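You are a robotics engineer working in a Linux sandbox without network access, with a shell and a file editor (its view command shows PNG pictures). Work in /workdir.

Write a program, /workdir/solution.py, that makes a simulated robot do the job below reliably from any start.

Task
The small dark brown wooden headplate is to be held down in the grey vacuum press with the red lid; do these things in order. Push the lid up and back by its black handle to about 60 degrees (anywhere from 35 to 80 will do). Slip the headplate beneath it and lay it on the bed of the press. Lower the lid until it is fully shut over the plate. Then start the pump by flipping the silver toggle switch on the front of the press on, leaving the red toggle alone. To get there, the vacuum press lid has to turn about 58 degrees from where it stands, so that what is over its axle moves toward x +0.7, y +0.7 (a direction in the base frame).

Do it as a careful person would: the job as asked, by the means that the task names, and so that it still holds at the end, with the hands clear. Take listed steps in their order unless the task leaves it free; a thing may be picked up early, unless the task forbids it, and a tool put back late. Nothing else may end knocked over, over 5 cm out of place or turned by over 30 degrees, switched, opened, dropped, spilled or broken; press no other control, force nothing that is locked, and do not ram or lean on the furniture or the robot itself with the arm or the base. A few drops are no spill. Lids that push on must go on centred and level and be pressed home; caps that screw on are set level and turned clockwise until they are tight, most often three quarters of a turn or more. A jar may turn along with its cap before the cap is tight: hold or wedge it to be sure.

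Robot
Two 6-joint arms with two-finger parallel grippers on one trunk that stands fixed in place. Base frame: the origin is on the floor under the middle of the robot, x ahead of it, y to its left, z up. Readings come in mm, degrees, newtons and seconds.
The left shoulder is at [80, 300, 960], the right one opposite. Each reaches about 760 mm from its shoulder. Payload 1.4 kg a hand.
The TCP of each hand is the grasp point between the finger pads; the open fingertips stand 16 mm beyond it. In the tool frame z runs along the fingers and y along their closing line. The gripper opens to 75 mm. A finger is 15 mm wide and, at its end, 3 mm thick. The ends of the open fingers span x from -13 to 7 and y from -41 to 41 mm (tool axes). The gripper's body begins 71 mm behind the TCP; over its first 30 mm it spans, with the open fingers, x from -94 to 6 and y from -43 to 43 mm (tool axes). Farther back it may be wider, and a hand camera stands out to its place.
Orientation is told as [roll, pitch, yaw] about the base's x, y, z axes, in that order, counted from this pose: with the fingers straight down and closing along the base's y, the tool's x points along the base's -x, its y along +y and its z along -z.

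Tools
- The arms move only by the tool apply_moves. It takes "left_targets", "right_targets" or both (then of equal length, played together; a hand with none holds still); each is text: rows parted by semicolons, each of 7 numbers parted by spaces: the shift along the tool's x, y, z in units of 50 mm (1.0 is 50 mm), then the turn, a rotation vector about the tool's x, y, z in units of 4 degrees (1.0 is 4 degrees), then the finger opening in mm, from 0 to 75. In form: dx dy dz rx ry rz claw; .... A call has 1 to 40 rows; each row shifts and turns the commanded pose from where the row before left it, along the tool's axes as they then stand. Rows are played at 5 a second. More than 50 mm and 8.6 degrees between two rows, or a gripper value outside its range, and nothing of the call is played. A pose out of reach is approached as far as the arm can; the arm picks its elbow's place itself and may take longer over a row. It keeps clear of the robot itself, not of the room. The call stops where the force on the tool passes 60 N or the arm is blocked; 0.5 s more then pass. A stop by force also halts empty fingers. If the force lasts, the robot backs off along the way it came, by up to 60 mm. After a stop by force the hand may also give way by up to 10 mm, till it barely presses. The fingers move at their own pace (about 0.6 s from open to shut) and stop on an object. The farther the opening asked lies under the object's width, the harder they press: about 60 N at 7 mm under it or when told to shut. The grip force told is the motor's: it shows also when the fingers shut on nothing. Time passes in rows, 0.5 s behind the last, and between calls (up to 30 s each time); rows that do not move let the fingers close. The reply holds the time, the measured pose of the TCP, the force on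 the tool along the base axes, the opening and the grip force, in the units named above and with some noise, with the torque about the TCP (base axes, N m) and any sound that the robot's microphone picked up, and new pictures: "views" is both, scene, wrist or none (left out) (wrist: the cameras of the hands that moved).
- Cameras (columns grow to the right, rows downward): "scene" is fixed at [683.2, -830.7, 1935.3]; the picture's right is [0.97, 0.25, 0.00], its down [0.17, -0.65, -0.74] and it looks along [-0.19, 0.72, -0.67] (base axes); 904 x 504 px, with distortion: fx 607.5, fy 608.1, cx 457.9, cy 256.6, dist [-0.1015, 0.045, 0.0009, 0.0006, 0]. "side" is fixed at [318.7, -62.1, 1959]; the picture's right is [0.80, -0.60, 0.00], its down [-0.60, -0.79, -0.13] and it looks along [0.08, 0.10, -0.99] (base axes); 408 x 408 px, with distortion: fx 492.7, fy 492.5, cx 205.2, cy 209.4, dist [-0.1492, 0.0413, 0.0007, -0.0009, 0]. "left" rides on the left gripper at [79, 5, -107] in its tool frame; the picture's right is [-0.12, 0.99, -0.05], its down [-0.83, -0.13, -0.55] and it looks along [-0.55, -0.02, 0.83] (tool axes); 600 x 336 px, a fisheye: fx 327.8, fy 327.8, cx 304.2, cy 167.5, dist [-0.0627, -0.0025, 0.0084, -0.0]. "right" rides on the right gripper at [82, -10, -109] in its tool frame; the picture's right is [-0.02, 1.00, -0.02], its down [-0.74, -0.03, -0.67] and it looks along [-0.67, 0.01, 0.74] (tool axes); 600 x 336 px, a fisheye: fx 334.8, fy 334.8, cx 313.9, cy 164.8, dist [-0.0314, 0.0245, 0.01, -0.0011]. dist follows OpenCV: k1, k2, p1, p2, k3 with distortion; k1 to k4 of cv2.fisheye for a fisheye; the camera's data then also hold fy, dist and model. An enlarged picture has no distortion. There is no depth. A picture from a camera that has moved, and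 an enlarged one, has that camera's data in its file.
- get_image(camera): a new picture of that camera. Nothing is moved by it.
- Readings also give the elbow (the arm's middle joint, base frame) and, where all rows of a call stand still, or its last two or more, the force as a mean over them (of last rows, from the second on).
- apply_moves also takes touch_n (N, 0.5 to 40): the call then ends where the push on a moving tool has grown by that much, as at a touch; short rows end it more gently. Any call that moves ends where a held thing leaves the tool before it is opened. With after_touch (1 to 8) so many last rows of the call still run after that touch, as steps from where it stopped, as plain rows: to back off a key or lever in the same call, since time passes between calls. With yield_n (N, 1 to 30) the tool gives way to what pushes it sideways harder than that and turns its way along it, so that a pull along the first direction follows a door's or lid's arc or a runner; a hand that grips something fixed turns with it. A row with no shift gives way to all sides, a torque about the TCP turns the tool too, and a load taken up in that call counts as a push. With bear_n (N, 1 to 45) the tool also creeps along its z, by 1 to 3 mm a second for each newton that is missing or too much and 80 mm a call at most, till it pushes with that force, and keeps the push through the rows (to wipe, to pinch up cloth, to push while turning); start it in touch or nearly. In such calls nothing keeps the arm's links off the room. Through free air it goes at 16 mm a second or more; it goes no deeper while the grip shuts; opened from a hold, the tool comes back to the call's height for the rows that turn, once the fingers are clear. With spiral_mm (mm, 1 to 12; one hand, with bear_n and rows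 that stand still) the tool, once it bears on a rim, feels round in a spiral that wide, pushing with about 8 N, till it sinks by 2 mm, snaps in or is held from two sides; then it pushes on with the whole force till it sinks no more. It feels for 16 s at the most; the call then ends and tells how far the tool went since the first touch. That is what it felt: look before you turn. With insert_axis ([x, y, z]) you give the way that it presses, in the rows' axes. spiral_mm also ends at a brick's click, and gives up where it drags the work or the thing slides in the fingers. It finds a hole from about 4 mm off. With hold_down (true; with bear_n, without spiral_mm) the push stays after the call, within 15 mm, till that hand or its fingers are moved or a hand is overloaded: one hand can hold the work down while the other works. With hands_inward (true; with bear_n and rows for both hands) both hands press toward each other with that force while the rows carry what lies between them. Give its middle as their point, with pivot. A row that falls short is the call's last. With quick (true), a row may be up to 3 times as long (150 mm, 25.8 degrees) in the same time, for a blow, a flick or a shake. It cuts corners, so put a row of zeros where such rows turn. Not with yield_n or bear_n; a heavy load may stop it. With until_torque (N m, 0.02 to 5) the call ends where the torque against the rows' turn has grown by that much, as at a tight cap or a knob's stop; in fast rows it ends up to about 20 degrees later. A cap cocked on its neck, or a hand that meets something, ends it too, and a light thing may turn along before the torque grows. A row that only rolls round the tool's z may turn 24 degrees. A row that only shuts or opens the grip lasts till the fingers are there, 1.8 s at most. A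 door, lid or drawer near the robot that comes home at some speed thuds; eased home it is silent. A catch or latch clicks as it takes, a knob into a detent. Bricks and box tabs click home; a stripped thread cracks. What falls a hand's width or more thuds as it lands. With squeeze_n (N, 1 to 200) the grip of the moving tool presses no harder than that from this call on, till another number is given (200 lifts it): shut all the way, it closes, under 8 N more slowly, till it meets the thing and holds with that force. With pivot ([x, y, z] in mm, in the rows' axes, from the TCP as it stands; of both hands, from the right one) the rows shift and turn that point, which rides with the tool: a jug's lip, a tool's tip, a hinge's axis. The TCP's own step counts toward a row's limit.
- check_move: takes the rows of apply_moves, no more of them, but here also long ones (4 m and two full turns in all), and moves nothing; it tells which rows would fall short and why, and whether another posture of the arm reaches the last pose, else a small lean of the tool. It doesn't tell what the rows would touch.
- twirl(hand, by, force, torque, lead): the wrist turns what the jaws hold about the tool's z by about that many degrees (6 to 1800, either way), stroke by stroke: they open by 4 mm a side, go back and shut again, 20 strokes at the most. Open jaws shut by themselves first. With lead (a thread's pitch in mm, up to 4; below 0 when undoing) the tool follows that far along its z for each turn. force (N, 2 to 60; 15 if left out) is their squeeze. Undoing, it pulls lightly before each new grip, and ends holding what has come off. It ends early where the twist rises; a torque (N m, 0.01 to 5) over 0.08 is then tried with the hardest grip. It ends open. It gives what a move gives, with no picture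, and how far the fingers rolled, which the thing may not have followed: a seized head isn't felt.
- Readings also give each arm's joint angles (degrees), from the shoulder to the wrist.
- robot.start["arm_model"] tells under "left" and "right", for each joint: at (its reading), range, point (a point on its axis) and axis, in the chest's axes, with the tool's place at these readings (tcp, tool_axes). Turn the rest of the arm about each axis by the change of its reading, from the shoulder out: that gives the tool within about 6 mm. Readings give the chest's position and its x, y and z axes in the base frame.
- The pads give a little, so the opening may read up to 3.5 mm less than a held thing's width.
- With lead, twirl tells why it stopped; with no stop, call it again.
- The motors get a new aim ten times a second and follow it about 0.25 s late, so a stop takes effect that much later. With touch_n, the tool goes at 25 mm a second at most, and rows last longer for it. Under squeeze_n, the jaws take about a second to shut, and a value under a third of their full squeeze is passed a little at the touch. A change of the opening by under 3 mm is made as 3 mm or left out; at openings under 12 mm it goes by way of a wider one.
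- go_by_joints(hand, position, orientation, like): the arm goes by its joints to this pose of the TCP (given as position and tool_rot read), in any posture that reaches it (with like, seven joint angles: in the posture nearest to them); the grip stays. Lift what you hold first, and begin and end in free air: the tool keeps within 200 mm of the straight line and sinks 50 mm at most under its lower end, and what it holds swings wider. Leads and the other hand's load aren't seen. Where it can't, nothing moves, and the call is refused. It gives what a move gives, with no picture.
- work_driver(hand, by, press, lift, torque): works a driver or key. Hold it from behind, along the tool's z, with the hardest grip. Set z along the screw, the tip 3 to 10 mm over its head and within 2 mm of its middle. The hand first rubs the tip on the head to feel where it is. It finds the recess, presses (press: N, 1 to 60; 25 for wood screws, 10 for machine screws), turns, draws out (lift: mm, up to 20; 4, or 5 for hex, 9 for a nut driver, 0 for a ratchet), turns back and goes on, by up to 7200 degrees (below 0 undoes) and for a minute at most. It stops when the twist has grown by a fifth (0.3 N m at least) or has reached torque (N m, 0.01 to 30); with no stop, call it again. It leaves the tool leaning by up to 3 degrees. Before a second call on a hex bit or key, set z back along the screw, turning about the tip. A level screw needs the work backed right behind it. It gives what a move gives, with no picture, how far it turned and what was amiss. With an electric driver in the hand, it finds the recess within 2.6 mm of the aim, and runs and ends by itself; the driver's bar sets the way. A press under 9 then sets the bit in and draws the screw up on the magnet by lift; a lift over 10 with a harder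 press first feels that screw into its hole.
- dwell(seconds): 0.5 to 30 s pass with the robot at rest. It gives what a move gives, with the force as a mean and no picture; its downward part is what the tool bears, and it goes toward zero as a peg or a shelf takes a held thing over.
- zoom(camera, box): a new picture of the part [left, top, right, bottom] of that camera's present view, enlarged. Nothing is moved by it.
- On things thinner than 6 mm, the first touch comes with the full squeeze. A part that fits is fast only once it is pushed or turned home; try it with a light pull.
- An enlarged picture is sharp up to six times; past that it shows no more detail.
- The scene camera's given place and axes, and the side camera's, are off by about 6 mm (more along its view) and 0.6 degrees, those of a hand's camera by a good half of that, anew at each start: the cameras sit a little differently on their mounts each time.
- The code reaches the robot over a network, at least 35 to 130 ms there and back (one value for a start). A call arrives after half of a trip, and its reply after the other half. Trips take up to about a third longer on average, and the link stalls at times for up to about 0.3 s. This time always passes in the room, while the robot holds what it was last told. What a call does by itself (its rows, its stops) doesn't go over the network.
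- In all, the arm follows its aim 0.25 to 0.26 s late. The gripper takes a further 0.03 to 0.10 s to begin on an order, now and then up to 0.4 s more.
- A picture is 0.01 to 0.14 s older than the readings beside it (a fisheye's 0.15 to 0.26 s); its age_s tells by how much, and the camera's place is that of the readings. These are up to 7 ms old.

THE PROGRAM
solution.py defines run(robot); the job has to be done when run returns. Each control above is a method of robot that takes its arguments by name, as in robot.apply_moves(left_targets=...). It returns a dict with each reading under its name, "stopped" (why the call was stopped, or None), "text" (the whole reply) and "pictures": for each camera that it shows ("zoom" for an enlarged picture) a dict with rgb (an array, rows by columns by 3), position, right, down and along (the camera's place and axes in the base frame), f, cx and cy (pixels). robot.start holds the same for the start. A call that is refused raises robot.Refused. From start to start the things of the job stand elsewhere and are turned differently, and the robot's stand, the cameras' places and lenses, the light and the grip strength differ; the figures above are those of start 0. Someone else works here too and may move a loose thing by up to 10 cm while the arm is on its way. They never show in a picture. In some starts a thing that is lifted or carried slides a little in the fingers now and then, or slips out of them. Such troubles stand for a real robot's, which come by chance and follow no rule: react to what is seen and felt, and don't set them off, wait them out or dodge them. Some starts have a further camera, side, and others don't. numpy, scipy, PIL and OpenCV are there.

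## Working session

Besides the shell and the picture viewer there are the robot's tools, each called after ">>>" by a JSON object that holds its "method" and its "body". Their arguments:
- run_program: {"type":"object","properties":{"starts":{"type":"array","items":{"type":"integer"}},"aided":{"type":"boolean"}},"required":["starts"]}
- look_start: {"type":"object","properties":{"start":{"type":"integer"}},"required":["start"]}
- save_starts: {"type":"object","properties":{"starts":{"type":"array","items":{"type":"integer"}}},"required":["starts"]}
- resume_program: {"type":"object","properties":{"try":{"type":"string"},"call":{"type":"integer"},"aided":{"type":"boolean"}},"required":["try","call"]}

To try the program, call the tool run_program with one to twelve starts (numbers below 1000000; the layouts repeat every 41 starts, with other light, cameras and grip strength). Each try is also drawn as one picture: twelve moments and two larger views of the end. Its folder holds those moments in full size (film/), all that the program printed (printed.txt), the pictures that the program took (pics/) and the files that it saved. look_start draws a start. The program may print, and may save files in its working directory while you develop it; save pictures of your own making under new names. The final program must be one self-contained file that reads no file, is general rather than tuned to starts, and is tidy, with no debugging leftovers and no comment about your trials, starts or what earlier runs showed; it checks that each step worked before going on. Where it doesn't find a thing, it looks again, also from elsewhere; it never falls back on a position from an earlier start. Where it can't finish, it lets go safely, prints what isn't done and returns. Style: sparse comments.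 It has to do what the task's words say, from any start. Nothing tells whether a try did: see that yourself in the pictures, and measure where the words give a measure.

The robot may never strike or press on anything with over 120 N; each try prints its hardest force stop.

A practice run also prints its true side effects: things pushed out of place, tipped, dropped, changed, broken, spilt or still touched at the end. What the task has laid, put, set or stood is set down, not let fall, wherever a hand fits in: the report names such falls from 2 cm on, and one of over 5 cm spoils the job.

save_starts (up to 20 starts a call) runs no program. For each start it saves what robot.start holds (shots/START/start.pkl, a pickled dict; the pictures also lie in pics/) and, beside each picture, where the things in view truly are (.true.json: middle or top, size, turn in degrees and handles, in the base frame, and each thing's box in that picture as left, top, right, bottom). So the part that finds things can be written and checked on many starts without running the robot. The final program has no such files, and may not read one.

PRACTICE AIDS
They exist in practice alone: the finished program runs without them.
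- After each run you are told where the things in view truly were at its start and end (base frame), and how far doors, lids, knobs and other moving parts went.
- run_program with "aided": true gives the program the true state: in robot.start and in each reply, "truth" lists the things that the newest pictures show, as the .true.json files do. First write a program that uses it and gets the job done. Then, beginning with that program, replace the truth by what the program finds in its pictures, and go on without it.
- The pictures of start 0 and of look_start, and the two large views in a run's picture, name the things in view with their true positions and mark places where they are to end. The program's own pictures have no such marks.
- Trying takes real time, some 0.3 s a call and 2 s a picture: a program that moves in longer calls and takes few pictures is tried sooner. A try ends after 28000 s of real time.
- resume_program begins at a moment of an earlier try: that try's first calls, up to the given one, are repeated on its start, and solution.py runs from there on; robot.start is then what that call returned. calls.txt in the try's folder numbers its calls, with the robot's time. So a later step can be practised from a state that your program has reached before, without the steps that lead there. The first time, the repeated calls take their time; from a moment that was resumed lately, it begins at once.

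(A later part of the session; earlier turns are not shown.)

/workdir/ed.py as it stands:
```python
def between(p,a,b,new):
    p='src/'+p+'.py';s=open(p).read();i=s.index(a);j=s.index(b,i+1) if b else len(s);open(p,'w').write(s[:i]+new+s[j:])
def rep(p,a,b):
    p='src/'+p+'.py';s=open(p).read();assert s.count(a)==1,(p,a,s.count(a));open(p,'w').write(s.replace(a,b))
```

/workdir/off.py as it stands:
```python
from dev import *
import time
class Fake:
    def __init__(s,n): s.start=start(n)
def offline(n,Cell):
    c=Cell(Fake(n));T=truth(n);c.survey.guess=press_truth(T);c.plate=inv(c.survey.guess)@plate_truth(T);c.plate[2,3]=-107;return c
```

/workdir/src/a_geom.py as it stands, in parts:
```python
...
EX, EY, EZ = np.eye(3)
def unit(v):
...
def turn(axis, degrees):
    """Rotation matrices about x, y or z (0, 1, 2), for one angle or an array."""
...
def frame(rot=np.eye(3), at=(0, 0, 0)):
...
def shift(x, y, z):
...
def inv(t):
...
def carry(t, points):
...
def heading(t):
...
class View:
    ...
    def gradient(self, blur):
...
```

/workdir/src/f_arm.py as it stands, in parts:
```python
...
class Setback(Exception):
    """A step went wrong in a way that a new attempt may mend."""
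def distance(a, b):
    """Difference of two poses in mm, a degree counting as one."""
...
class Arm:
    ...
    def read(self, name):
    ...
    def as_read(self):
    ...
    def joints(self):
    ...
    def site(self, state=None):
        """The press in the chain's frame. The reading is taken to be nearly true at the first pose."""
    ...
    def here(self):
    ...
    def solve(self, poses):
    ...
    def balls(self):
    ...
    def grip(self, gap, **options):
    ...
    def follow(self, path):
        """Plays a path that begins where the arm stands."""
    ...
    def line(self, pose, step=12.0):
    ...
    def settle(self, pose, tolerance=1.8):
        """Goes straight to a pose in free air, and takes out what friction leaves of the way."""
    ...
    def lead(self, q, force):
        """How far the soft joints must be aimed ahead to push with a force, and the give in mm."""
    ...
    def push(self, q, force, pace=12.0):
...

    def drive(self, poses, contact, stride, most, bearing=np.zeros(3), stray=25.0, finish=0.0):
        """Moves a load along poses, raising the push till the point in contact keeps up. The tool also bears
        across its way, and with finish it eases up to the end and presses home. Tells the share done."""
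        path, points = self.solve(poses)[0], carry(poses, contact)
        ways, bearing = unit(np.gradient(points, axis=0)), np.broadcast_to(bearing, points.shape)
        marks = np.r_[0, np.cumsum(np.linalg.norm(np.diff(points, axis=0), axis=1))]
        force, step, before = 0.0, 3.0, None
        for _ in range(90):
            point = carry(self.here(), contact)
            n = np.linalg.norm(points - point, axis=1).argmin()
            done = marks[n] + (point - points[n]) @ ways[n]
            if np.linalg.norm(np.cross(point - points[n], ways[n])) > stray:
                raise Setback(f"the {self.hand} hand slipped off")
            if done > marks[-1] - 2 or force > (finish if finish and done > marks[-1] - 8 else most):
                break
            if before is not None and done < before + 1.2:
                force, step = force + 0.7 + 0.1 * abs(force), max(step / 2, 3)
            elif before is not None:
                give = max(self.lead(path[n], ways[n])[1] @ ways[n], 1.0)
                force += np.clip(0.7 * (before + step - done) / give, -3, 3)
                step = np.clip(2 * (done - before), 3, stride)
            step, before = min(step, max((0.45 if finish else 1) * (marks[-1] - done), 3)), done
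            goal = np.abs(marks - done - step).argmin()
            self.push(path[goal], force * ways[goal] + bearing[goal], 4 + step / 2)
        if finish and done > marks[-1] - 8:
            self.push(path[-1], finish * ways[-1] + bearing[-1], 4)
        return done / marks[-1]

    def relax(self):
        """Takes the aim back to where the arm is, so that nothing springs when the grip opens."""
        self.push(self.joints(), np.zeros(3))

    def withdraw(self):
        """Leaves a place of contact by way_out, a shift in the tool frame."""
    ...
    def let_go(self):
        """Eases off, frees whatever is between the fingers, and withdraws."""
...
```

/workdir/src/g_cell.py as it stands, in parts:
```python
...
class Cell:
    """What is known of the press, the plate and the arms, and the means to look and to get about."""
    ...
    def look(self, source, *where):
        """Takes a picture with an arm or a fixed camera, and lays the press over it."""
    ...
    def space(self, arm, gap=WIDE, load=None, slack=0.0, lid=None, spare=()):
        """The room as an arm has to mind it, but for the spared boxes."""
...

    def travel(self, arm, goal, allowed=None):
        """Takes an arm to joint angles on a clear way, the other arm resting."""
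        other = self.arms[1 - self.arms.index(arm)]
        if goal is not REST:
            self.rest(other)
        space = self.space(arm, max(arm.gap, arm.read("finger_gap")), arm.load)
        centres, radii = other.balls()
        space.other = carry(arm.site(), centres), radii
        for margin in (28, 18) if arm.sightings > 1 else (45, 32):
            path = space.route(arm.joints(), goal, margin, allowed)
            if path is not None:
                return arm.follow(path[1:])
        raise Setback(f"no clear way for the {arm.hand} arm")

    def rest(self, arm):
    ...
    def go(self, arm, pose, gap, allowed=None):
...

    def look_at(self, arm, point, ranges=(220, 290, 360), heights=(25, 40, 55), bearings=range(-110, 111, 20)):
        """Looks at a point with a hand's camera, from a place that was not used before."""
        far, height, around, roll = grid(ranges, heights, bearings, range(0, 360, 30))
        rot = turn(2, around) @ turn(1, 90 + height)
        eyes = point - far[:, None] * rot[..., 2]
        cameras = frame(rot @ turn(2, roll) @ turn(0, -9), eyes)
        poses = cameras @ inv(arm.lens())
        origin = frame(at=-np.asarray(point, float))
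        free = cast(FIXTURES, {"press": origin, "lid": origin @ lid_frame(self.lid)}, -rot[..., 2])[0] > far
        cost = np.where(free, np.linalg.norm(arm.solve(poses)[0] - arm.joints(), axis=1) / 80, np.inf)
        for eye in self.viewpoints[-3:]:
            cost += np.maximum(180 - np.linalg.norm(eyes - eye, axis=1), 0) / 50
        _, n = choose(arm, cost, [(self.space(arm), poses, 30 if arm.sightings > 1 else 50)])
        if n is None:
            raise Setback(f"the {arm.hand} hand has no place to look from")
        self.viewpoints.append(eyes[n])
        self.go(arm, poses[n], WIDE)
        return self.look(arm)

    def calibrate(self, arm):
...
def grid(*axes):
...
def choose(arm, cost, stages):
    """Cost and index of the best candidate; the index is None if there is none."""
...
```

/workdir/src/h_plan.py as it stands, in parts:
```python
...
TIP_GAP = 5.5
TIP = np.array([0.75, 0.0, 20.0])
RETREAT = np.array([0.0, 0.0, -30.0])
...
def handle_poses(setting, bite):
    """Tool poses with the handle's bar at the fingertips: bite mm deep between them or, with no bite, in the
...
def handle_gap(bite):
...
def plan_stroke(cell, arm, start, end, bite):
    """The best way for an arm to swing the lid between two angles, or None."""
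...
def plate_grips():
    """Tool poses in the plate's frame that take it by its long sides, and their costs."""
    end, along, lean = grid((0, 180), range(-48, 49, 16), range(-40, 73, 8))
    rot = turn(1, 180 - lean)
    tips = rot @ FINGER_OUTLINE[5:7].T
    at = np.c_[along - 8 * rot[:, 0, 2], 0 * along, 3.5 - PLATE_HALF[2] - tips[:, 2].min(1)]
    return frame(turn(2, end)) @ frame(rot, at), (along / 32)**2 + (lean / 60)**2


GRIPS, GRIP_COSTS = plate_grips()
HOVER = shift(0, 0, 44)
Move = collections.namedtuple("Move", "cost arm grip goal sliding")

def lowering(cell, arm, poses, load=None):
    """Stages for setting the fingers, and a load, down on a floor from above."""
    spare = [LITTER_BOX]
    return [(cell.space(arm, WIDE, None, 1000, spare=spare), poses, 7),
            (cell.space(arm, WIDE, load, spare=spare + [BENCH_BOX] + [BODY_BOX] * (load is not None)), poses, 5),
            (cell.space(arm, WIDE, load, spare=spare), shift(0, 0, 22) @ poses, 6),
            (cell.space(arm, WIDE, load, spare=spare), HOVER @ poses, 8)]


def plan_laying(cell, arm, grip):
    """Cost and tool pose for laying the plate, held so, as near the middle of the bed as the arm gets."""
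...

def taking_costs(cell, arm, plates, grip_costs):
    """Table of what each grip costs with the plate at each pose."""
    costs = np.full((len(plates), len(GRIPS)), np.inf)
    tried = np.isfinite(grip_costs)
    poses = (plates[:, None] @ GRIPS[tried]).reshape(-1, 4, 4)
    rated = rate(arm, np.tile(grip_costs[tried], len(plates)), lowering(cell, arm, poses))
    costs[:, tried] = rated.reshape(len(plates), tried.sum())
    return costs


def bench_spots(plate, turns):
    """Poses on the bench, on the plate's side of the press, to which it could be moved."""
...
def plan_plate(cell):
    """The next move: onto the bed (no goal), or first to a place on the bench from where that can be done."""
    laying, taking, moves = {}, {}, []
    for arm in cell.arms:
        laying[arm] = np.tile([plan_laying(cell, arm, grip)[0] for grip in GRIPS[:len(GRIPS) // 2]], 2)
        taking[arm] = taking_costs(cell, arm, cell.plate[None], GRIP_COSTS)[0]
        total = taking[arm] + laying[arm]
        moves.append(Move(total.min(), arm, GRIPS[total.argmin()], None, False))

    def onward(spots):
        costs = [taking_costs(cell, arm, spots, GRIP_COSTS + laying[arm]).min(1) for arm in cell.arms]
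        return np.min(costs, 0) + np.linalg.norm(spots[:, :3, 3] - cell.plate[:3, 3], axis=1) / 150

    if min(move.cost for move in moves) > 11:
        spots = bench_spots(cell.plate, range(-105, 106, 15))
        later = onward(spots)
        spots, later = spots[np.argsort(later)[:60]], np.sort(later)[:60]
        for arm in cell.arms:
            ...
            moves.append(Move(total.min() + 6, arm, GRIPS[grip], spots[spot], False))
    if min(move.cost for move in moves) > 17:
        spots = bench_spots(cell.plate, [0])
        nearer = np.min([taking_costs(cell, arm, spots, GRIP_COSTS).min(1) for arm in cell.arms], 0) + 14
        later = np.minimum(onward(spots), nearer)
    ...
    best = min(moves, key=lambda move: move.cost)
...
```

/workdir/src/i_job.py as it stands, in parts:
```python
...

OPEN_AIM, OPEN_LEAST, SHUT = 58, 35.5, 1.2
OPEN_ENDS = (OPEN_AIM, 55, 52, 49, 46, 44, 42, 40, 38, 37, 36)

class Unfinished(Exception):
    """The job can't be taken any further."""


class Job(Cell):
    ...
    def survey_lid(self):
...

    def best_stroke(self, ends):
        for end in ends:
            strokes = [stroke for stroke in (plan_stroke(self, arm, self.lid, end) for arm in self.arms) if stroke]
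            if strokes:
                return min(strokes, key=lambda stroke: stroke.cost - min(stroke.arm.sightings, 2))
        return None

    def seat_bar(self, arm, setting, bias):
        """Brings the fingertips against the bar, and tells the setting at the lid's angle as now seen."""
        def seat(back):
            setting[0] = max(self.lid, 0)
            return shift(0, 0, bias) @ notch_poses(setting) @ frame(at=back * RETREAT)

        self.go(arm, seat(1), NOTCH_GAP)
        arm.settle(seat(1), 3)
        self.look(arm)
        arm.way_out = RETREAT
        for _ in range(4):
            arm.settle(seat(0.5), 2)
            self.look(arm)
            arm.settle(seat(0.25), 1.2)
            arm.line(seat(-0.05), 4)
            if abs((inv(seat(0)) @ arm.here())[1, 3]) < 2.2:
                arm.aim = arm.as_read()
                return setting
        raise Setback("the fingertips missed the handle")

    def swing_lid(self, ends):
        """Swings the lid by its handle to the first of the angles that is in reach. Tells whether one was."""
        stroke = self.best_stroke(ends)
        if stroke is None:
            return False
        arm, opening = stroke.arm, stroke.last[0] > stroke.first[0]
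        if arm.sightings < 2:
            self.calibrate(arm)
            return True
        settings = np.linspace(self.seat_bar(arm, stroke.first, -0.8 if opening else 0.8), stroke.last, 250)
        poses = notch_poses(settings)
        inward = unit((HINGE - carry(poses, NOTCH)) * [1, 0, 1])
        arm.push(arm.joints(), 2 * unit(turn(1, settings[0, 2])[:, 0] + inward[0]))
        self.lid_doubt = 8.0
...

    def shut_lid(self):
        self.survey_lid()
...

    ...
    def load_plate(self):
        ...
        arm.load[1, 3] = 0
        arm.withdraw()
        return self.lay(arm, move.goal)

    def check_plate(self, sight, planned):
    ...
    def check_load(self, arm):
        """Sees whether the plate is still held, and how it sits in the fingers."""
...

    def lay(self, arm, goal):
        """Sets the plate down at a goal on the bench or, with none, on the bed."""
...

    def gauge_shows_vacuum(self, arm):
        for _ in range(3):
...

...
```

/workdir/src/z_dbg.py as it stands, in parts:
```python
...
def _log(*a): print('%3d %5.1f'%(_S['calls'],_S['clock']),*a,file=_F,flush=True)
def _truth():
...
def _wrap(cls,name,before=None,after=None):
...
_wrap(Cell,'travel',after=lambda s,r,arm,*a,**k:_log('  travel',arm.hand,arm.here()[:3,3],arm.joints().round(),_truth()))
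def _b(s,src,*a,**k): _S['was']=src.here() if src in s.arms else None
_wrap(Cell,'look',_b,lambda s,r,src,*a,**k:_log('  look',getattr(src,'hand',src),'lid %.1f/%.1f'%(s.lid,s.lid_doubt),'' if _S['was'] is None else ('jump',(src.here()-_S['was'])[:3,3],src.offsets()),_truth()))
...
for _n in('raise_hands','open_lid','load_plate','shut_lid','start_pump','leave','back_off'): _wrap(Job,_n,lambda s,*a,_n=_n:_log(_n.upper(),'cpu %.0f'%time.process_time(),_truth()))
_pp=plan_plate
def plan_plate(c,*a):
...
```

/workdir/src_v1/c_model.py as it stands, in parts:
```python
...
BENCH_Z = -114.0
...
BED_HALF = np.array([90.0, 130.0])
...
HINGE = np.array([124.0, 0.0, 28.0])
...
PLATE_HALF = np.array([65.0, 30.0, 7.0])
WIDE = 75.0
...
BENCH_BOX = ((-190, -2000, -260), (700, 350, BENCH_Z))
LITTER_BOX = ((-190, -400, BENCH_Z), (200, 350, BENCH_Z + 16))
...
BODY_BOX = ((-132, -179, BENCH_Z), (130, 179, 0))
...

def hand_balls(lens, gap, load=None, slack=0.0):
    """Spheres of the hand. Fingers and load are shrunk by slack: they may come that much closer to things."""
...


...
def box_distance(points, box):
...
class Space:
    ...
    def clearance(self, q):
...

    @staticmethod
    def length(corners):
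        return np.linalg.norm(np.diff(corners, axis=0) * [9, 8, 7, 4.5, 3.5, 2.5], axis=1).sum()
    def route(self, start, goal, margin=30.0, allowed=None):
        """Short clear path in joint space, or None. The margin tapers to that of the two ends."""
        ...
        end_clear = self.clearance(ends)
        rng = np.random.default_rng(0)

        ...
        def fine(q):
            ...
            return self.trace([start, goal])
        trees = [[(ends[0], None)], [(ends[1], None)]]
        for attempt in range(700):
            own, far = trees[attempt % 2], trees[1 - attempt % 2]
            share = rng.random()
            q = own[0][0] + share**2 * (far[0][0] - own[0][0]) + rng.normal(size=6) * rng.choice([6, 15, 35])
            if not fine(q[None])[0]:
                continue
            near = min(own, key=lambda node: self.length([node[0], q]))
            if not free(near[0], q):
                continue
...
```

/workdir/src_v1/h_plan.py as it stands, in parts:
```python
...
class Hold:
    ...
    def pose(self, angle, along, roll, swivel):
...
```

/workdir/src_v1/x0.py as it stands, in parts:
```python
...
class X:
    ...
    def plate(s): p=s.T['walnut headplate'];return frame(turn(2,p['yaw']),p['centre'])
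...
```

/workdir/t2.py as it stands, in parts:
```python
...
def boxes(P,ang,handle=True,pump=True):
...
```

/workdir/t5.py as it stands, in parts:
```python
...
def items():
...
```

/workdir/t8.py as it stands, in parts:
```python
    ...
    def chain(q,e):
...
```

```bash
cd /workdir && python - <<'E'
from ed import *
between('i_job','    def best_stroke','    def shut_lid','''    def best_stroke(self, ends):
        for end, bite in itertools.product(ends, (6, 3, 0)):
            if bite or end < OPEN_ENOUGH:
                strokes = list(filter(None, (plan_stroke(self, arm, self.lid, end, bite) for arm in self.arms)))
                if strokes:
                    return min(strokes, key=lambda stroke: stroke.cost - min(stroke.arm.sightings, 2))
        return None

    def take_handle(self, stroke):
        """Closes the fingertips on the bar, and tells the stroke's first setting for the lid as now seen."""
        arm, setting = stroke.arm, stroke.first.copy()

        def seat(back):
            setting[0] = max(self.lid, 0)
            return handle_poses(setting, stroke.bite) @ frame(at=back * RETREAT)

        self.go(arm, seat(1), handle_gap(stroke.bite))
        arm.settle(seat(1), 3)
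        self.look(arm)
        arm.way_out = RETREAT
        for _ in range(4):
            arm.settle(seat(0.6), 3)
            self.look(arm)
            arm.settle(seat(0.25 + stroke.bite / 30), 1.5)
            arm.line(seat(-0.03), 3)
            if abs((inv(seat(0)) @ arm.here())[1, 3]) < 2.2 + stroke.bite / 3:
                arm.aim = arm.as_read()
                arm.grip(TIP_GAP)
                return setting
        raise Setback("the fingertips missed the handle")

    def swing_lid(self, ends):
        """Swings the lid by its handle to the first of the angles that is in reach. Tells whether one was."""
        stroke = self.best_stroke(ends)
        while stroke and stroke.arm.sightings < 2:
            self.calibrate(stroke.arm)
            stroke = self.best_stroke(ends)
        if stroke is None:
            return False
        arm, settings = stroke.arm, np.linspace(self.take_handle(stroke), stroke.last, 250)
        start, end = settings[[0, -1], 0]
        poses = handle_poses(settings, stroke.bite)
        inward = unit((HINGE - carry(poses, TIP)) * [1, 0, 1])
        arm.push(arm.joints(), 2 * unit(turn(1, settings[0, 2])[:, 0] + inward[0]))
        self.lid_doubt = 8.0
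        bearing, finish = (4.5, 0) if end > start else (3, 2)
        share = arm.drive(poses, TIP, 13, 30, bearing * inward, stray=11, easing=0.016, finish=finish)
        self.lid, self.lid_doubt = start + share * (end - start), 2.0
        arm.let_go()
        self.look(arm)
        return True

    def open_lid(self):
        self.survey_lid()
        if self.lid > OPEN_ENOUGH:
            return True
        ends = [end for end in OPEN_ENDS if end > self.lid + 3 * (self.lid > OPEN_LEAST)]
        return not self.swing_lid(ends) and self.lid > OPEN_LEAST

''')
between('i_job','OPEN_AIM, OPEN_LEAST','class Unfinished','''OPEN_ENOUGH, OPEN_LEAST, SHUT = 50, 35.5, 1.2
OPEN_ENDS = (60, 58, 56, 54, 52, 49, 46, 44, 42, 40, 38, 37, 36)


''')
between('f_arm','    def drive','    def relax','''    def drive(self, poses, contact, stride, most, bearing=np.zeros(3), stray=25.0, easing=0.0, finish=0.0):
        """Moves a load along poses, with the push that makes the point of contact keep up; easing is the push
        (N/mm) that the load is expected to lose. The tool also bears across its way, and with finish it creeps
        up to the end and presses home. Tells the share of the way that was done."""
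        path, points = self.solve(poses)[0], carry(poses, contact)
        ways, bearing = unit(np.gradient(points, axis=0)), np.broadcast_to(bearing, points.shape)
        marks = np.r_[0, np.cumsum(np.linalg.norm(np.diff(points, axis=0), axis=1))]
        force, step, before = 0.0, 3.0, None
        for _ in range(90):
            point = carry(self.here(), contact)
            n = np.linalg.norm(points - point, axis=1).argmin()
            done = marks[n] + (point - points[n]) @ ways[n]
            left = marks[-1] - done
            if np.linalg.norm(np.cross(point - points[n], ways[n])) > stray:
                raise Setback(f"the {self.hand} hand slipped off")
            if left < (4 if finish else 2) or force > (finish if finish and left < 9 else most):
                break
            if before is not None and done < before + 1.2:
                force, step = force + 0.7 + 0.1 * abs(force), max(step / 2, 3)
            elif before is not None:
                give = max(self.lead(path[n], ways[n])[1] @ ways[n], 1.0)
                force += np.clip(0.9 * (before + step - done) / give, -3, 3)
                step = np.clip(2 * (done - before), 3, stride)
            step, before = min(step, max((0.3 if finish else 1) * left, 3)), done
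            goal, force = np.abs(marks - done - step).argmin(), force - easing * step
            self.push(path[goal], force * ways[goal] + bearing[goal], 2 + step * 0.8)
        if finish and left < 9:
            self.push(path[-1], finish * ways[-1] + bearing[-1], 4)
        return done / marks[-1]

''')
rep('z_dbg',"_pp=plan_plate","""def _dump(s,*a):
    import copy
    j={k:v for k,v in s.__dict__.items() if k not in('robot','arms','cameras','survey')}
    pickle.dump((j,s.survey.__dict__,[{k:(v if k!='reading' else {a:b for a,b in v.items() if a not in('pictures','truth')}) for k,v in a.__dict__.items() if k not in('robot','survey','chain')} for a in s.arms]),open('s%03d.pkl'%_S['calls'],'wb'))
for _n in('back_off','load_plate'): _wrap(Job,_n,_dump)
_pp=plan_plate""")
E
cat >> off.py <<'E'
def restore(n,Cell,path):
    c=Cell(Fake(n%41));j,s,A=pickle.load(open(path,'rb'));c.__dict__.update(j);c.survey.__dict__.update(s)
    for a,d in zip(c.arms,A): a.__dict__.update(d)
    return c
E
cat > t28.py <<'E'
from off import *
from i_job import *
c=offline(3,Job);c.lid=58.3
for a in c.arms: a.sightings=5
m=plan_plate(c);a=m.arm;print(m.grip[:3,3],m.grip[:3,2])
q0=a.solve(shift(0,0,25)@c.plate@m.grip)[0];cost,pose=plan_laying(c,a,m.grip);q1=a.solve(HOVER@pose)[0];print(q0,q1,cost,(pose@inv(m.grip))[:3,3],heading(pose@inv(m.grip)))
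load=inv(m.grip);sp=c.space(a,59,load);print(sp.clearance(np.array([q0,q1])))
for mg in (28,18,12):
  for lv in (.85,.5):
    t=time.time();p=sp.route(q0,q1,mg,lambda T:(T@load)[:,2,2]>lv);print(mg,lv,None if p is None else len(p),round(time.time()-t,1))
E
python t28.py
```

```text
[-38.6   0.   11.3] [ 0.8  0.  -0.6]
[ 36.8  11.4 128.9 -13.6  20.4  14.5] [ -9.   40.6  51.5  45.  -40.1 -34.7] 0.9636032391915021 [-0.  0.  7.] -10.000000000000005
[ 8.  25.4]
28 0.85 None 0.6
28 0.5 117 0.4
18 0.85 None 0.6
18 0.5 75 0.4
12 0.85 None 0.6
12 0.5 84 0.2
```

```bash
cd /workdir && python - <<'E'
from ed import *
between('c_model','        trees = [[(ends[0]','            near = min(own','''        trees = [[(ends[0], None)], [(ends[1], None)]]
        for attempt in range(400):
            own, far = trees[attempt % 2], trees[1 - attempt % 2]
            samples = self.scatter(own[rng.integers(len(own))][0], far[0][0], rng)
            good = fine(samples)
            if not good.any():
                continue
            q = samples[good.argmax()]
''')
rep('c_model','''    @staticmethod
    def shorten''','''    def scatter(self, q, toward, rng, count=10):
        """Random postures around one, changed either by the joints or by shifting and swivelling the tool."""
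        size = rng.choice([4, 10, 25])
        if rng.random() < 0.5:
            return q + rng.random((count, 1))**3 * (toward - q) + size * rng.normal(size=(count, 6))
        tool = self.chain.tool(q)
        rot = turn(2, 1.5 * size * rng.normal(size=count)) @ tool[:3, :3]
        return self.chain.solve(frame(rot, tool[:3, 3] + 5 * size * rng.normal(size=(count, 3))))[0]

    @staticmethod
    def shorten''')
rep('c_model','rng = np.random.default_rng(0)','rng = np.random.default_rng(int(100 * np.abs(ends).sum()))')
E
cat > t28.py <<'E'
from off import *
from i_job import *
for s in map(int,sys.argv[1:]):
  c=offline(s,Job);c.lid=54
  for a in c.arms: a.sightings=5
  m=plan_plate(c);a=m.arm
  if m.goal is not None: print(s,'indirect');continue
  q0=a.solve(shift(0,0,40)@c.plate@m.grip)[0];cost,pose=plan_laying(c,a,m.grip);q1=a.solve(HOVER@pose)[0]
  load=inv(m.grip);sp=c.space(a,59,load);o=[s,sp.clearance(np.array([q0,q1])),round(sp.length([q0,q1]))]
  def al(T):
    P=inv(a.site())@T@load
    return (P[:,2,2]>.85)&(P[:,0,3]>-165)&(P[:,1,3]<325)&(P[:,2,3]<hi)
  for mg,hi in ((28,140),(18,140),(28,1000)):
    t=time.time();p=sp.route(q0,q1,mg,al);o+=['|',None if p is None else round(sp.length(p)),round(time.time()-t,1)]
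  print(*o)
E
export OMP_NUM_THREADS=1; (python t28.py 0 2 3 7 9 12 13 14 > o1 & python t28.py 15 16 20 21 24 26 27 29 > o2; wait); cat o1 o2
```

```text
0 [22.1 16.1] 954 | 1227 0.1 | 1215 0.1 | 1227 0.1
2 [23.  16.1] 890 | 1088 0.1 | 1145 0.1 | 1081 0.1
3 [23.  21.5] 797 | 1388 0.2 | 1401 0.2 | 1450 0.1
7 [23.  24.3] 312 | 1028 0.2 | 412 0.1 | 473 0.1
9 [23.  24.3] 462 | 882 0.2 | 681 0.1 | 660 0.2
12 [23.  24.3] 360 | 634 0.1 | 521 0.1 | 634 0.1
13 [23.  24.2] 588 | 662 0.1 | 647 0.1 | 693 0.1
14 [23.  28.2] 332 | 541 0.2 | 614 0.2 | 541 0.2
15 [19.5 24.3] 1137 | 1960 0.4 | 1674 0.3 | 2286 0.3
16 [23.  31.4] 606 | 820 0.2 | 1107 0.2 | 985 0.1
20 [23.  24.3] 383 | 624 0.1 | 638 0.1 | 476 0.1
21 [23.  24.3] 469 | 875 0.1 | 613 0.1 | 694 0.1
24 [23.  10.6] 945 | 1049 0.1 | 1046 0.1 | 1000 0.1
26 [18.2 24.3] 579 | 1162 0.5 | 737 0.1 | 878 0.3
27 [23.  16.1] 492 | 1011 0.1 | 1361 0.1 | 875 0.1
29 [22.2 17.6] 805 | 1418 0.5 | 1489 0.1 | 1574 0.1
```

```bash
cd /workdir && python - <<'E'
from ed import *
between('h_plan','def lowering','def taking_costs','''def lowering(cell, arm, poses, load=None, hover=HOVER):
    """Stages for setting the fingers, and a load, down on a floor from above."""
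    spare = [LITTER_BOX]
    return [(cell.space(arm, WIDE, None, 1000, spare=spare), poses, 7),
            (cell.space(arm, WIDE, load, spare=spare + [BENCH_BOX] + [BODY_BOX] * (load is not None)), poses, 5),
            (cell.space(arm, WIDE, load, spare=spare), frame(at=hover[:3, 3] / 2) @ poses, 6),
            (cell.space(arm, WIDE, load, spare=spare), hover @ poses, 8)]


def plan_laying(cell, arm, grip):
    """Cost, tool pose and hover for laying the plate, held so, as near the middle of the bed as the arm gets.
    Where the lid leaves little room, the plate goes in lower and is let go with one end still raised."""
    for extra, hover, tips, lifts in ((0, HOVER, (0, -6, 6), [0]), (4, LOW_HOVER, (0, -6, 6, -12, 12), (0, 7, 14))):
        x, y, yaw, tip, lift = grid(range(-60, 13, 12), range(-90, 91, 18), range(0, 360, 10), tips, lifts)
        plates = frame(turn(2, yaw) @ turn(1, tip), np.c_[x, y, lift])
        reach = np.abs(plates[:, :3, :3]) @ PLATE_HALF
        plates[:, 2, 3] += reach[:, 2]
        poses = plates @ grip
        keep = (np.abs(np.c_[x, y]) + reach[:, :2] <= BED_HALF).all(1) & (poses[:, 0, 2] > -0.1)
        keep &= plates[:, 2, 3] < PLATE_HALF[2] + 15
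        poses, cost = poses[keep], (np.hypot(x, y) / 16 + np.abs(tip) / 2 + lift)[keep]
        cost, n = choose(arm, cost, lowering(cell, arm, poses, inv(grip), hover))
        if n is not None:
            return cost + extra, poses[n], hover
    return np.inf, None, HOVER


''')
rep('h_plan','HOVER = shift(0, 0, 44)','HOVER, LOW_HOVER = shift(0, 0, 44), shift(0, 0, 16)')
rep('h_plan','range(-40, 73, 8)','range(-40, 81, 8)')
E
cat t18.py; cat > t29.py <<'E'
from off import *
from i_job import *
s=int(sys.argv[1])
c=offline(s,Job);print(s,c.plate[:3,3],heading(c.plate),[carry(inv(a.site()),a.chain.base) for a in c.arms])
_,al,le=grid((0,180),range(-48,49,16),range(-40,81,8))
for lid in map(float,sys.argv[2:]):
  c.lid=lid
  for a in c.arms:
    t=time.time();tk=taking_costs(c,a,c.plate[None],GRIP_COSTS)[0];sp=bench_spots(c.plate,range(-180,180,15));n=0
    for i,g in enumerate(GRIPS[:len(GRIPS)//2]):
        k,p,h=plan_laying(c,a,g)
        if p is not None:
            gc=np.full(len(GRIPS),np.inf);gc[i]=0;b=taking_costs(c,a,sp,gc)[:,i]
            P=p@inv(g);n+=1
            if n<12: print(lid,a.hand,al[i],le[i],'%.1f'%k,P[:3,3],round(heading(P)),'hov',h[2,3],'take',tk[[i,i+len(GRIPS)//2]],'spots',np.isfinite(b).sum(),sp[b.argmin()][:2,3],round(heading(sp[b.argmin()])))
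    print(a.hand,'lay',n,'takes',np.isfinite(tk).sum(),round(time.time()-t))
E
export OMP_NUM_THREADS=1; (python t29.py 4 38 50 > o1 & python t29.py 8 40 50 > o2; wait); cat o1 o2
```

```text
from off import *
from h_plan import *
LID={4:38,8:40,20:46,23:50,24:50}
for s in map(int,sys.argv[1:]):
    c=offline(s,Cell);o=[s];c.lid=LID.get(s,53)
    for i in range(4):
        t=time.time();m=plan_plate(c)
        if m is None: o+=['NONE'];break
        o+=['|',round(m.cost,1),m.arm.hand[0],'slide' if m.sliding else 'lean %.0f'%np.degrees(np.arccos(-m.grip[2,2])),'t%.1f'%(time.time()-t)]
        if m.goal is None: o+=[(plan_laying(c,m.arm,m.grip)[1]@inv(m.grip))[:3,3].round()];break
        o+=[(m.goal-c.plate)[:2,3].round(),round(heading(inv(c.plate)@m.goal))];c.plate=m.goal
    print(*o,flush=True)
4 [  92.3  275.3 -107. ] -101.03823837378063 [array([-363.4,  678.3,  -10.1]), array([-741.3,  212.3,  -10.1])]
left lay 0 takes 17 2
38.0 right -48.0 64.0 21.5 [-12.  90.  14.] 0 hov 16.0 take [inf inf] spots 75 [-125.  250.] -11
38.0 right -48.0 72.0 14.4 [-12.   36.   13.8] -10 hov 16.0 take [inf inf] spots 73 [-125.  250.] -11
38.0 right -48.0 80.0 14.7 [12.  36.  13.8] 0 hov 16.0 take [inf inf] spots 73 [-125.  250.] -11
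38.0 right -32.0 56.0 19.8 [-12.   72.   20.4] 0 hov 16.0 take [inf inf] spots 62 [-125.  250.] -11
38.0 right -32.0 64.0 21.1 [-24.   36.   20.8] 0 hov 16.0 take [inf inf] spots 61 [-125.  250.] -11
38.0 right -32.0 72.0 16.6 [-24.   72.   13.8] 0 hov 16.0 take [inf inf] spots 62 [-125.  250.] -11
38.0 right -32.0 80.0 18.7 [-24.   54.   20.4] 0 hov 16.0 take [inf inf] spots 60 [-125.  250.] -11
38.0 right -16.0 64.0 23.8 [-24.   72.   20.8] 0 hov 16.0 take [inf inf] spots 48 [-125.  264.] -11
38.0 right -16.0 72.0 26.2 [-24.  54.  21.] 0 hov 16.0 take [inf inf] spots 51 [-125.  264.] -11
38.0 right -16.0 80.0 20.9 [-24.   36.   20.8] 0 hov 16.0 take [inf inf] spots 49 [-125.  264.] -11
right lay 10 takes 0 2
50.0 left -48.0 56.0 20.9 [-12.   54.   20.8] -50 hov 16.0 take [inf inf] spots 156 [-150.  278.] -101
50.0 left -48.0 64.0 25.3 [-12.  54.  21.] -40 hov 16.0 take [4.2 inf] spots 156 [-150.  278.] -101
50.0 left -48.0 72.0 13.8 [-12.   54.   13.8] -50 hov 16.0 take [3.7 inf] spots 145 [-150.  278.] -101
50.0 left -48.0 80.0 16.7 [-24.   54.   20.4] -50 hov 16.0 take [ 4. inf] spots 135 [-150.  278.] -101
50.0 left -32.0 72.0 26.2 [-12.  54.  21.] -30 hov 16.0 take [2.4 inf] spots 134 [-150.  278.] -101
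left lay 5 takes 17 3
50.0 right -48.0 64.0 21.5 [-12.  90.  14.] 0 hov 16.0 take [inf inf] spots 75 [-125.  250.] -11
50.0 right -48.0 72.0 14.2 [-12.   36.   13.8] -10 hov 16.0 take [inf inf] spots 73 [-125.  250.] -11
50.0 right -48.0 80.0 12.9 [12.  72.  13.8] 0 hov 44.0 take [inf inf] spots 73 [-125.  250.] -11
50.0 right -32.0 56.0 19.8 [-12.   72.   20.4] 0 hov 16.0 take [inf inf] spots 62 [-125.  250.] -11
50.0 right -32.0 64.0 21.1 [-24.   36.   20.8] 0 hov 16.0 take [inf inf] spots 61 [-125.  250.] -11
50.0 right -32.0 72.0 16.6 [-24.   72.   13.8] 0 hov 16.0 take [inf inf] spots 62 [-125.  250.] -11
50.0 right -32.0 80.0 18.7 [-24.   54.   20.4] 0 hov 16.0 take [inf inf] spots 60 [-125.  250.] -11
50.0 right -16.0 56.0 20.9 [-24.   90.   20.4] 0 hov 16.0 take [inf inf] spots 55 [-125.  264.] -11
50.0 right -16.0 64.0 22.7 [-24.   72.   20.8] 0 hov 16.0 take [inf inf] spots 48 [-125.  264.] -11
50.0 right -16.0 72.0 25.7 [-24.  54.  21.] 0 hov 16.0 take [inf inf] spots 51 [-125.  264.] -11
50.0 right -16.0 80.0 20.9 [-24.   36.   20.8] 0 hov 16.0 take [inf inf] spots 49 [-125.  264.] -11
right lay 11 takes 0 2
8 [ 111.3  272.5 -107. ] 68.9201434099759 [array([-514.2,  544.4,  -13.2]), array([-946.3,  128.2,  -13.2])]
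40.0 left -48.0 64.0 20.4 [ 0. 72. 14.] -10 hov 16.0 take [inf inf] spots 140 [-150.  278.] -96
40.0 left -48.0 72.0 14.9 [-12.   72.   13.8] -10 hov 16.0 take [inf inf] spots 135 [-150.  278.] -96
40.0 left -48.0 80.0 17.6 [-12.   72.   20.4] -10 hov 16.0 take [inf inf] spots 123 [-150.  278.] -81
40.0 left -32.0 64.0 21.7 [-12.   72.   20.8] -10 hov 16.0 take [inf inf] spots 122 [-150.  278.] -96
40.0 left -32.0 72.0 25.3 [-12.  54.  21.] -10 hov 16.0 take [inf inf] spots 119 [-150.  278.] -96
40.0 left -32.0 80.0 20.4 [-12.   54.   20.8] -10 hov 16.0 take [inf inf] spots 118 [-150.  278.] -81
40.0 left -16.0 64.0 24.7 [-24.   90.   20.8] 0 hov 16.0 take [inf inf] spots 108 [-150.  278.] -96
40.0 left -16.0 72.0 27.9 [-24.  90.  21.] 0 hov 16.0 take [inf inf] spots 101 [-150.  278.] -96
40.0 left -16.0 80.0 23.3 [-24.   90.   20.8] 0 hov 16.0 take [inf inf] spots 96 [-125.  264.] -6
left lay 9 takes 0 3
right lay 0 takes 0 2
50.0 left -48.0 48.0 17.2 [ 0.  54.  20.4] -30 hov 16.0 take [inf inf] spots 213 [-150.  278.] -96
50.0 left -48.0 56.0 14.9 [12.  36.  13.8] -30 hov 16.0 take [inf inf] spots 140 [-150.  278.] -96
50.0 left -48.0 64.0 13.6 [-12.   54.   13.8] -40 hov 16.0 take [inf inf] spots 140 [-150.  278.] -96
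50.0 left -48.0 72.0 10.7 [ 0.  54.  13.8] -20 hov 44.0 take [inf inf] spots 135 [-150.  278.] -96
50.0 left -48.0 80.0 14.4 [-12.   18.   20.4] -30 hov 16.0 take [inf inf] spots 123 [-150.  278.] -81
50.0 left -32.0 48.0 18.0 [-12.   54.   20.4] -30 hov 16.0 take [inf inf] spots 208 [-150.  278.] -96
50.0 left -32.0 56.0 16.9 [ 0.  54.  20.4] -20 hov 16.0 take [inf inf] spots 128 [-150.  278.] -96
50.0 left -32.0 64.0 17.8 [-12.  54.  14.] -30 hov 16.0 take [inf inf] spots 122 [-150.  278.] -96
50.0 left -32.0 72.0 11.0 [-12.   72.   13.8] -20 hov 44.0 take [inf inf] spots 119 [-150.  278.] -96
50.0 left -32.0 80.0 15.4 [-12.   36.   20.4] -30 hov 16.0 take [inf inf] spots 118 [-150.  278.] -81
50.0 left -16.0 56.0 17.6 [-12.   72.   20.4] -20 hov 16.0 take [inf inf] spots 116 [-150.  278.] -96
left lay 14 takes 0 3
right lay 0 takes 0 2
```

```bash
cd /workdir && python - <<'E'
from ed import *
between('h_plan','    laying, taking, moves = {}','    def onward','''    laying, taking, moves = {}, {}, []
    for arm in cell.arms:
        laying[arm] = np.tile([plan_laying(cell, arm, grip)[0] for grip in GRIPS[:len(GRIPS) // 2]], 2)
    least = min((GRIP_COSTS + costs).min() for costs in laying.values())
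    if np.isinf(least):
        return None
    for arm in cell.arms:
        laying[arm] -= least
        taking[arm] = taking_costs(cell, arm, cell.plate[None], GRIP_COSTS)[0]
        total = taking[arm] + laying[arm]
        moves.append(Move(total.min(), arm, GRIPS[total.argmin()], None, False))

''')
rep('h_plan','moves) > 11','moves) > 7')
rep('h_plan','moves) > 17','moves) > 14')
rep('h_plan','], 0) + 14','], 0) + 11')
between('i_job','    def lay(self','    def gauge_shows','''    def carry_to(self, arm, pose):
        """Carries the plate level and, if there is such a way, low over the bench."""
        ends = (np.array([arm.here(), pose]) @ arm.load)[:, :3, 3]
        low = np.minimum(ends.min(0) - 3, (-165, -325, BENCH_Z))
        high = np.maximum(ends.max(0) + 3, (200, 325, 130))

        def allowed(tools):
            plates = inv(arm.site()) @ tools @ arm.load
            return (plates[:, 2, 2] > level) & (box_distance(plates[:, :3, 3], (low, high)) < leeway)

        for level, leeway in ((0.9, 0), (0.7, 40), (0.0, 400)):
            path = self.way(arm, arm.solve(pose)[0], allowed)
            if path is not None:
                return arm.follow(path)
        raise Setback("no clear way with the headplate")

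    def lay(self, arm, goal):
        """Sets the plate down at a goal on the bench or, with none, on the bed."""
        self.check_load(arm)
        for _ in range(3):
            load = arm.load
            pose, hover = plan_laying(self, arm, inv(load))[1:] if goal is None else (goal @ inv(load), HOVER)
            if pose is None:
                goal, pose = self.plate, self.plate @ inv(load)
            self.carry_to(arm, hover @ pose)
            self.check_load(arm)
            if distance(load, arm.load) < 5:
                break
        arm.settle(hover @ pose, 3)
        arm.way_out = hover[:3, 3] @ pose[:3, :3]
        arm.settle(shift(0, 0, 10) @ pose, 3)
        arm.line(shift(0, 0, -3) @ pose, 4)
        arm.push(arm.solve(shift(0, 0, -3) @ pose)[0], -2 * EZ)
        arm.relax()
        self.plate, arm.load = flat(pose @ load), None
        arm.grip(WIDE)
        arm.withdraw()
        return False

''')
between('g_cell','    def travel','    def rest','''    def way(self, arm, goal, allowed=None):
        """A clear path for an arm to joint angles, or None."""
        space = self.space(arm, max(arm.gap, arm.read("finger_gap")), arm.load)
        centres, radii = self.other(arm).balls()
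        space.other = carry(arm.site(), centres), radii
        if self.plate is not None and arm.load is None:
            space.boxes.append((arm.site() @ self.plate, [(-PLATE_HALF, PLATE_HALF)]))
        for margin in (28, 18, 11) if arm.sightings > 1 else (45, 32, 22):
            path = space.route(arm.joints(), goal, margin, allowed)
            if path is not None:
                return path[1:]
        return None

    def other(self, arm):
        return self.arms[1 - self.arms.index(arm)]

    def travel(self, arm, goal):
        path = self.way(arm, goal)
        if path is None:
            raise Setback(f"no clear way for the {arm.hand} arm")
        arm.follow(path)

''')
between('g_cell','    def go','    def look_at','''    def go(self, arm, pose, gap):
        """Takes a hand to a pose and an opening, the other arm resting."""
        self.rest(self.other(arm))
        if gap < arm.gap:
            arm.grip(gap)
        self.travel(arm, arm.solve(pose)[0])
        if gap > arm.gap:
            arm.grip(gap)

''')
rep('c_model','def hand_balls','''def flat(plate):
    """The pose of the plate once it has sunk onto the bed or the bench beneath it."""
    floor = 0 if plate[2, 3] > BENCH_Z / 2 else BENCH_Z
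    return frame(turn(2, heading(plate)), np.r_[plate[:2, 3], floor + PLATE_HALF[2]])


def hand_balls''')
rep('i_job','        arm.withdraw()\n        return self.lay','        arm.withdraw()\n        arm.settle(HOVER @ pose, 4)\n        return self.lay')
rep('z_dbg',"def _b(s,src","_wrap(Job,'carry_to',after=lambda s,r,arm,p:_log('  carry',arm.hand,arm.here()[:3,3],'to',p[:3,3],arm.joints().round(),_truth()))\ndef _b(s,src")
E
sed -i 's/^LID=.*/LID={4:38,8:40,20:49,23:49,24:49,1:49}/' t18.py
export OMP_NUM_THREADS=1; (python t18.py $(seq 0 14) > o1 & python t18.py $(seq 15 29) > o2; wait); cat o1 o2| sed 's/  */ /g'
```

```text
0 | 4.3 l lean 56 t6.3 [-12. 18. 7.]
1 | 11.7 l slide t6.0 [-88. 43.] 0 | -0.0 l lean 64 t5.1 [-12. 18. 7.]
2 | 5.6 l lean 56 t6.5 [-12. 18. 7.]
3 | 0.3 l lean 56 t5.0 [-0. 0. 7.]
4 | 8.6 l lean 72 t4.1 [-167. 17.] 60 | -0.0 r lean 72 t4.2 [-12. 36. 14.]
5 | 6.6 l lean 8 t8.9 [ 9. -4.] -75 | 0.0 l lean 56 t8.0 [-0. 0. 7.]
6 | 11.6 l slide t6.7 [-74. 7.] 0 | -0.0 l lean 56 t5.9 [-12. 18. 7.]
7 | 0.0 r lean 56 t5.2 [-0. 0. 7.]
8 | 22.0 l slide t4.5 [-236. 6.] 0 | 6.3 l lean 24 t4.8 [ 0. 14.] 15 | -0.0 l lean 72 t4.8 [-12. 72. 14.]
9 | 0.0 r lean 56 t5.7 [-0. 0. 7.]
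10 | 12.0 r slide t8.0 [-63. 24.] 0 | 0.0 r lean 56 t7.1 [-0. 0. 7.]
11 | 6.5 l lean 40 t7.1 [-0. 8.] 75 | 0.0 r lean 56 t6.1 [-0. 0. 7.]
12 | 1.1 r lean 48 t7.1 [-0. 0. 7.]
13 | 5.5 r lean 64 t6.8 [-0. 0. 14.]
14 | 3.1 r lean 48 t5.5 [-12. 0. 7.]
15 | -0.0 l lean 64 t6.3 [-0. 0. 7.]
16 | 2.2 l lean 40 t6.3 [-12. 18. 7.]
17 | 23.3 r slide t7.0 [-122. 2.] 0 | 7.1 r lean 16 t6.2 [0. 0.] -75 | 0.0 r lean 56 t5.8 [-0. 0. 7.]
18 | 10.7 l lean 80 t6.0 [-75. -3.] 90 | 0.0 r lean 56 t5.8 [-0. 0. 7.]
19 | 6.7 l lean 0 t7.1 [-100. 9.] -30 | -0.0 r lean 64 t5.8 [0. 0. 7.]
20 | -0.0 r lean 64 t4.6 [-0. 0. 7.]
21 | 1.4 r lean 48 t5.2 [-0. 0. 7.]
22 | 23.2 l slide t6.4 [-179. 2.] 0 | 6.6 l lean 40 t6.5 [25. 0.] 105 | 0.0 r lean 56 t6.2 [-0. 0. 7.]
23 | 11.2 l lean 48 t5.4 [-66. -6.] 0 | -0.0 r lean 56 t5.5 [-12. 0. 7.]
24 | -0.0 l lean 64 t5.4 [-12. 54. 7.]
25 | 6.3 l lean 32 t10.5 [-1. -3.] 45 | 0.0 r lean 56 t9.5 [-0. 0. 7.]
26 | 0.0 r lean 56 t6.0 [-0. 0. 7.]
27 | 6.7 l lean 56 t7.2 [-12. 36. 7.]
28 | 22.7 r slide t6.4 [-212. -11.] 0 | 6.3 r lean 48 t6.0 [-24. 0. 7.]
29 | 5.8 l lean 56 t7.0 [-0. 0. 7.]
```

```bash
cd /workdir && ./mk z_dbg; python -c "import ast;ast.parse(open('solution.py').read())"; python -m pyflakes solution.py 2>&1 | head
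```

```text
python3.13: No module named pyflakes
```

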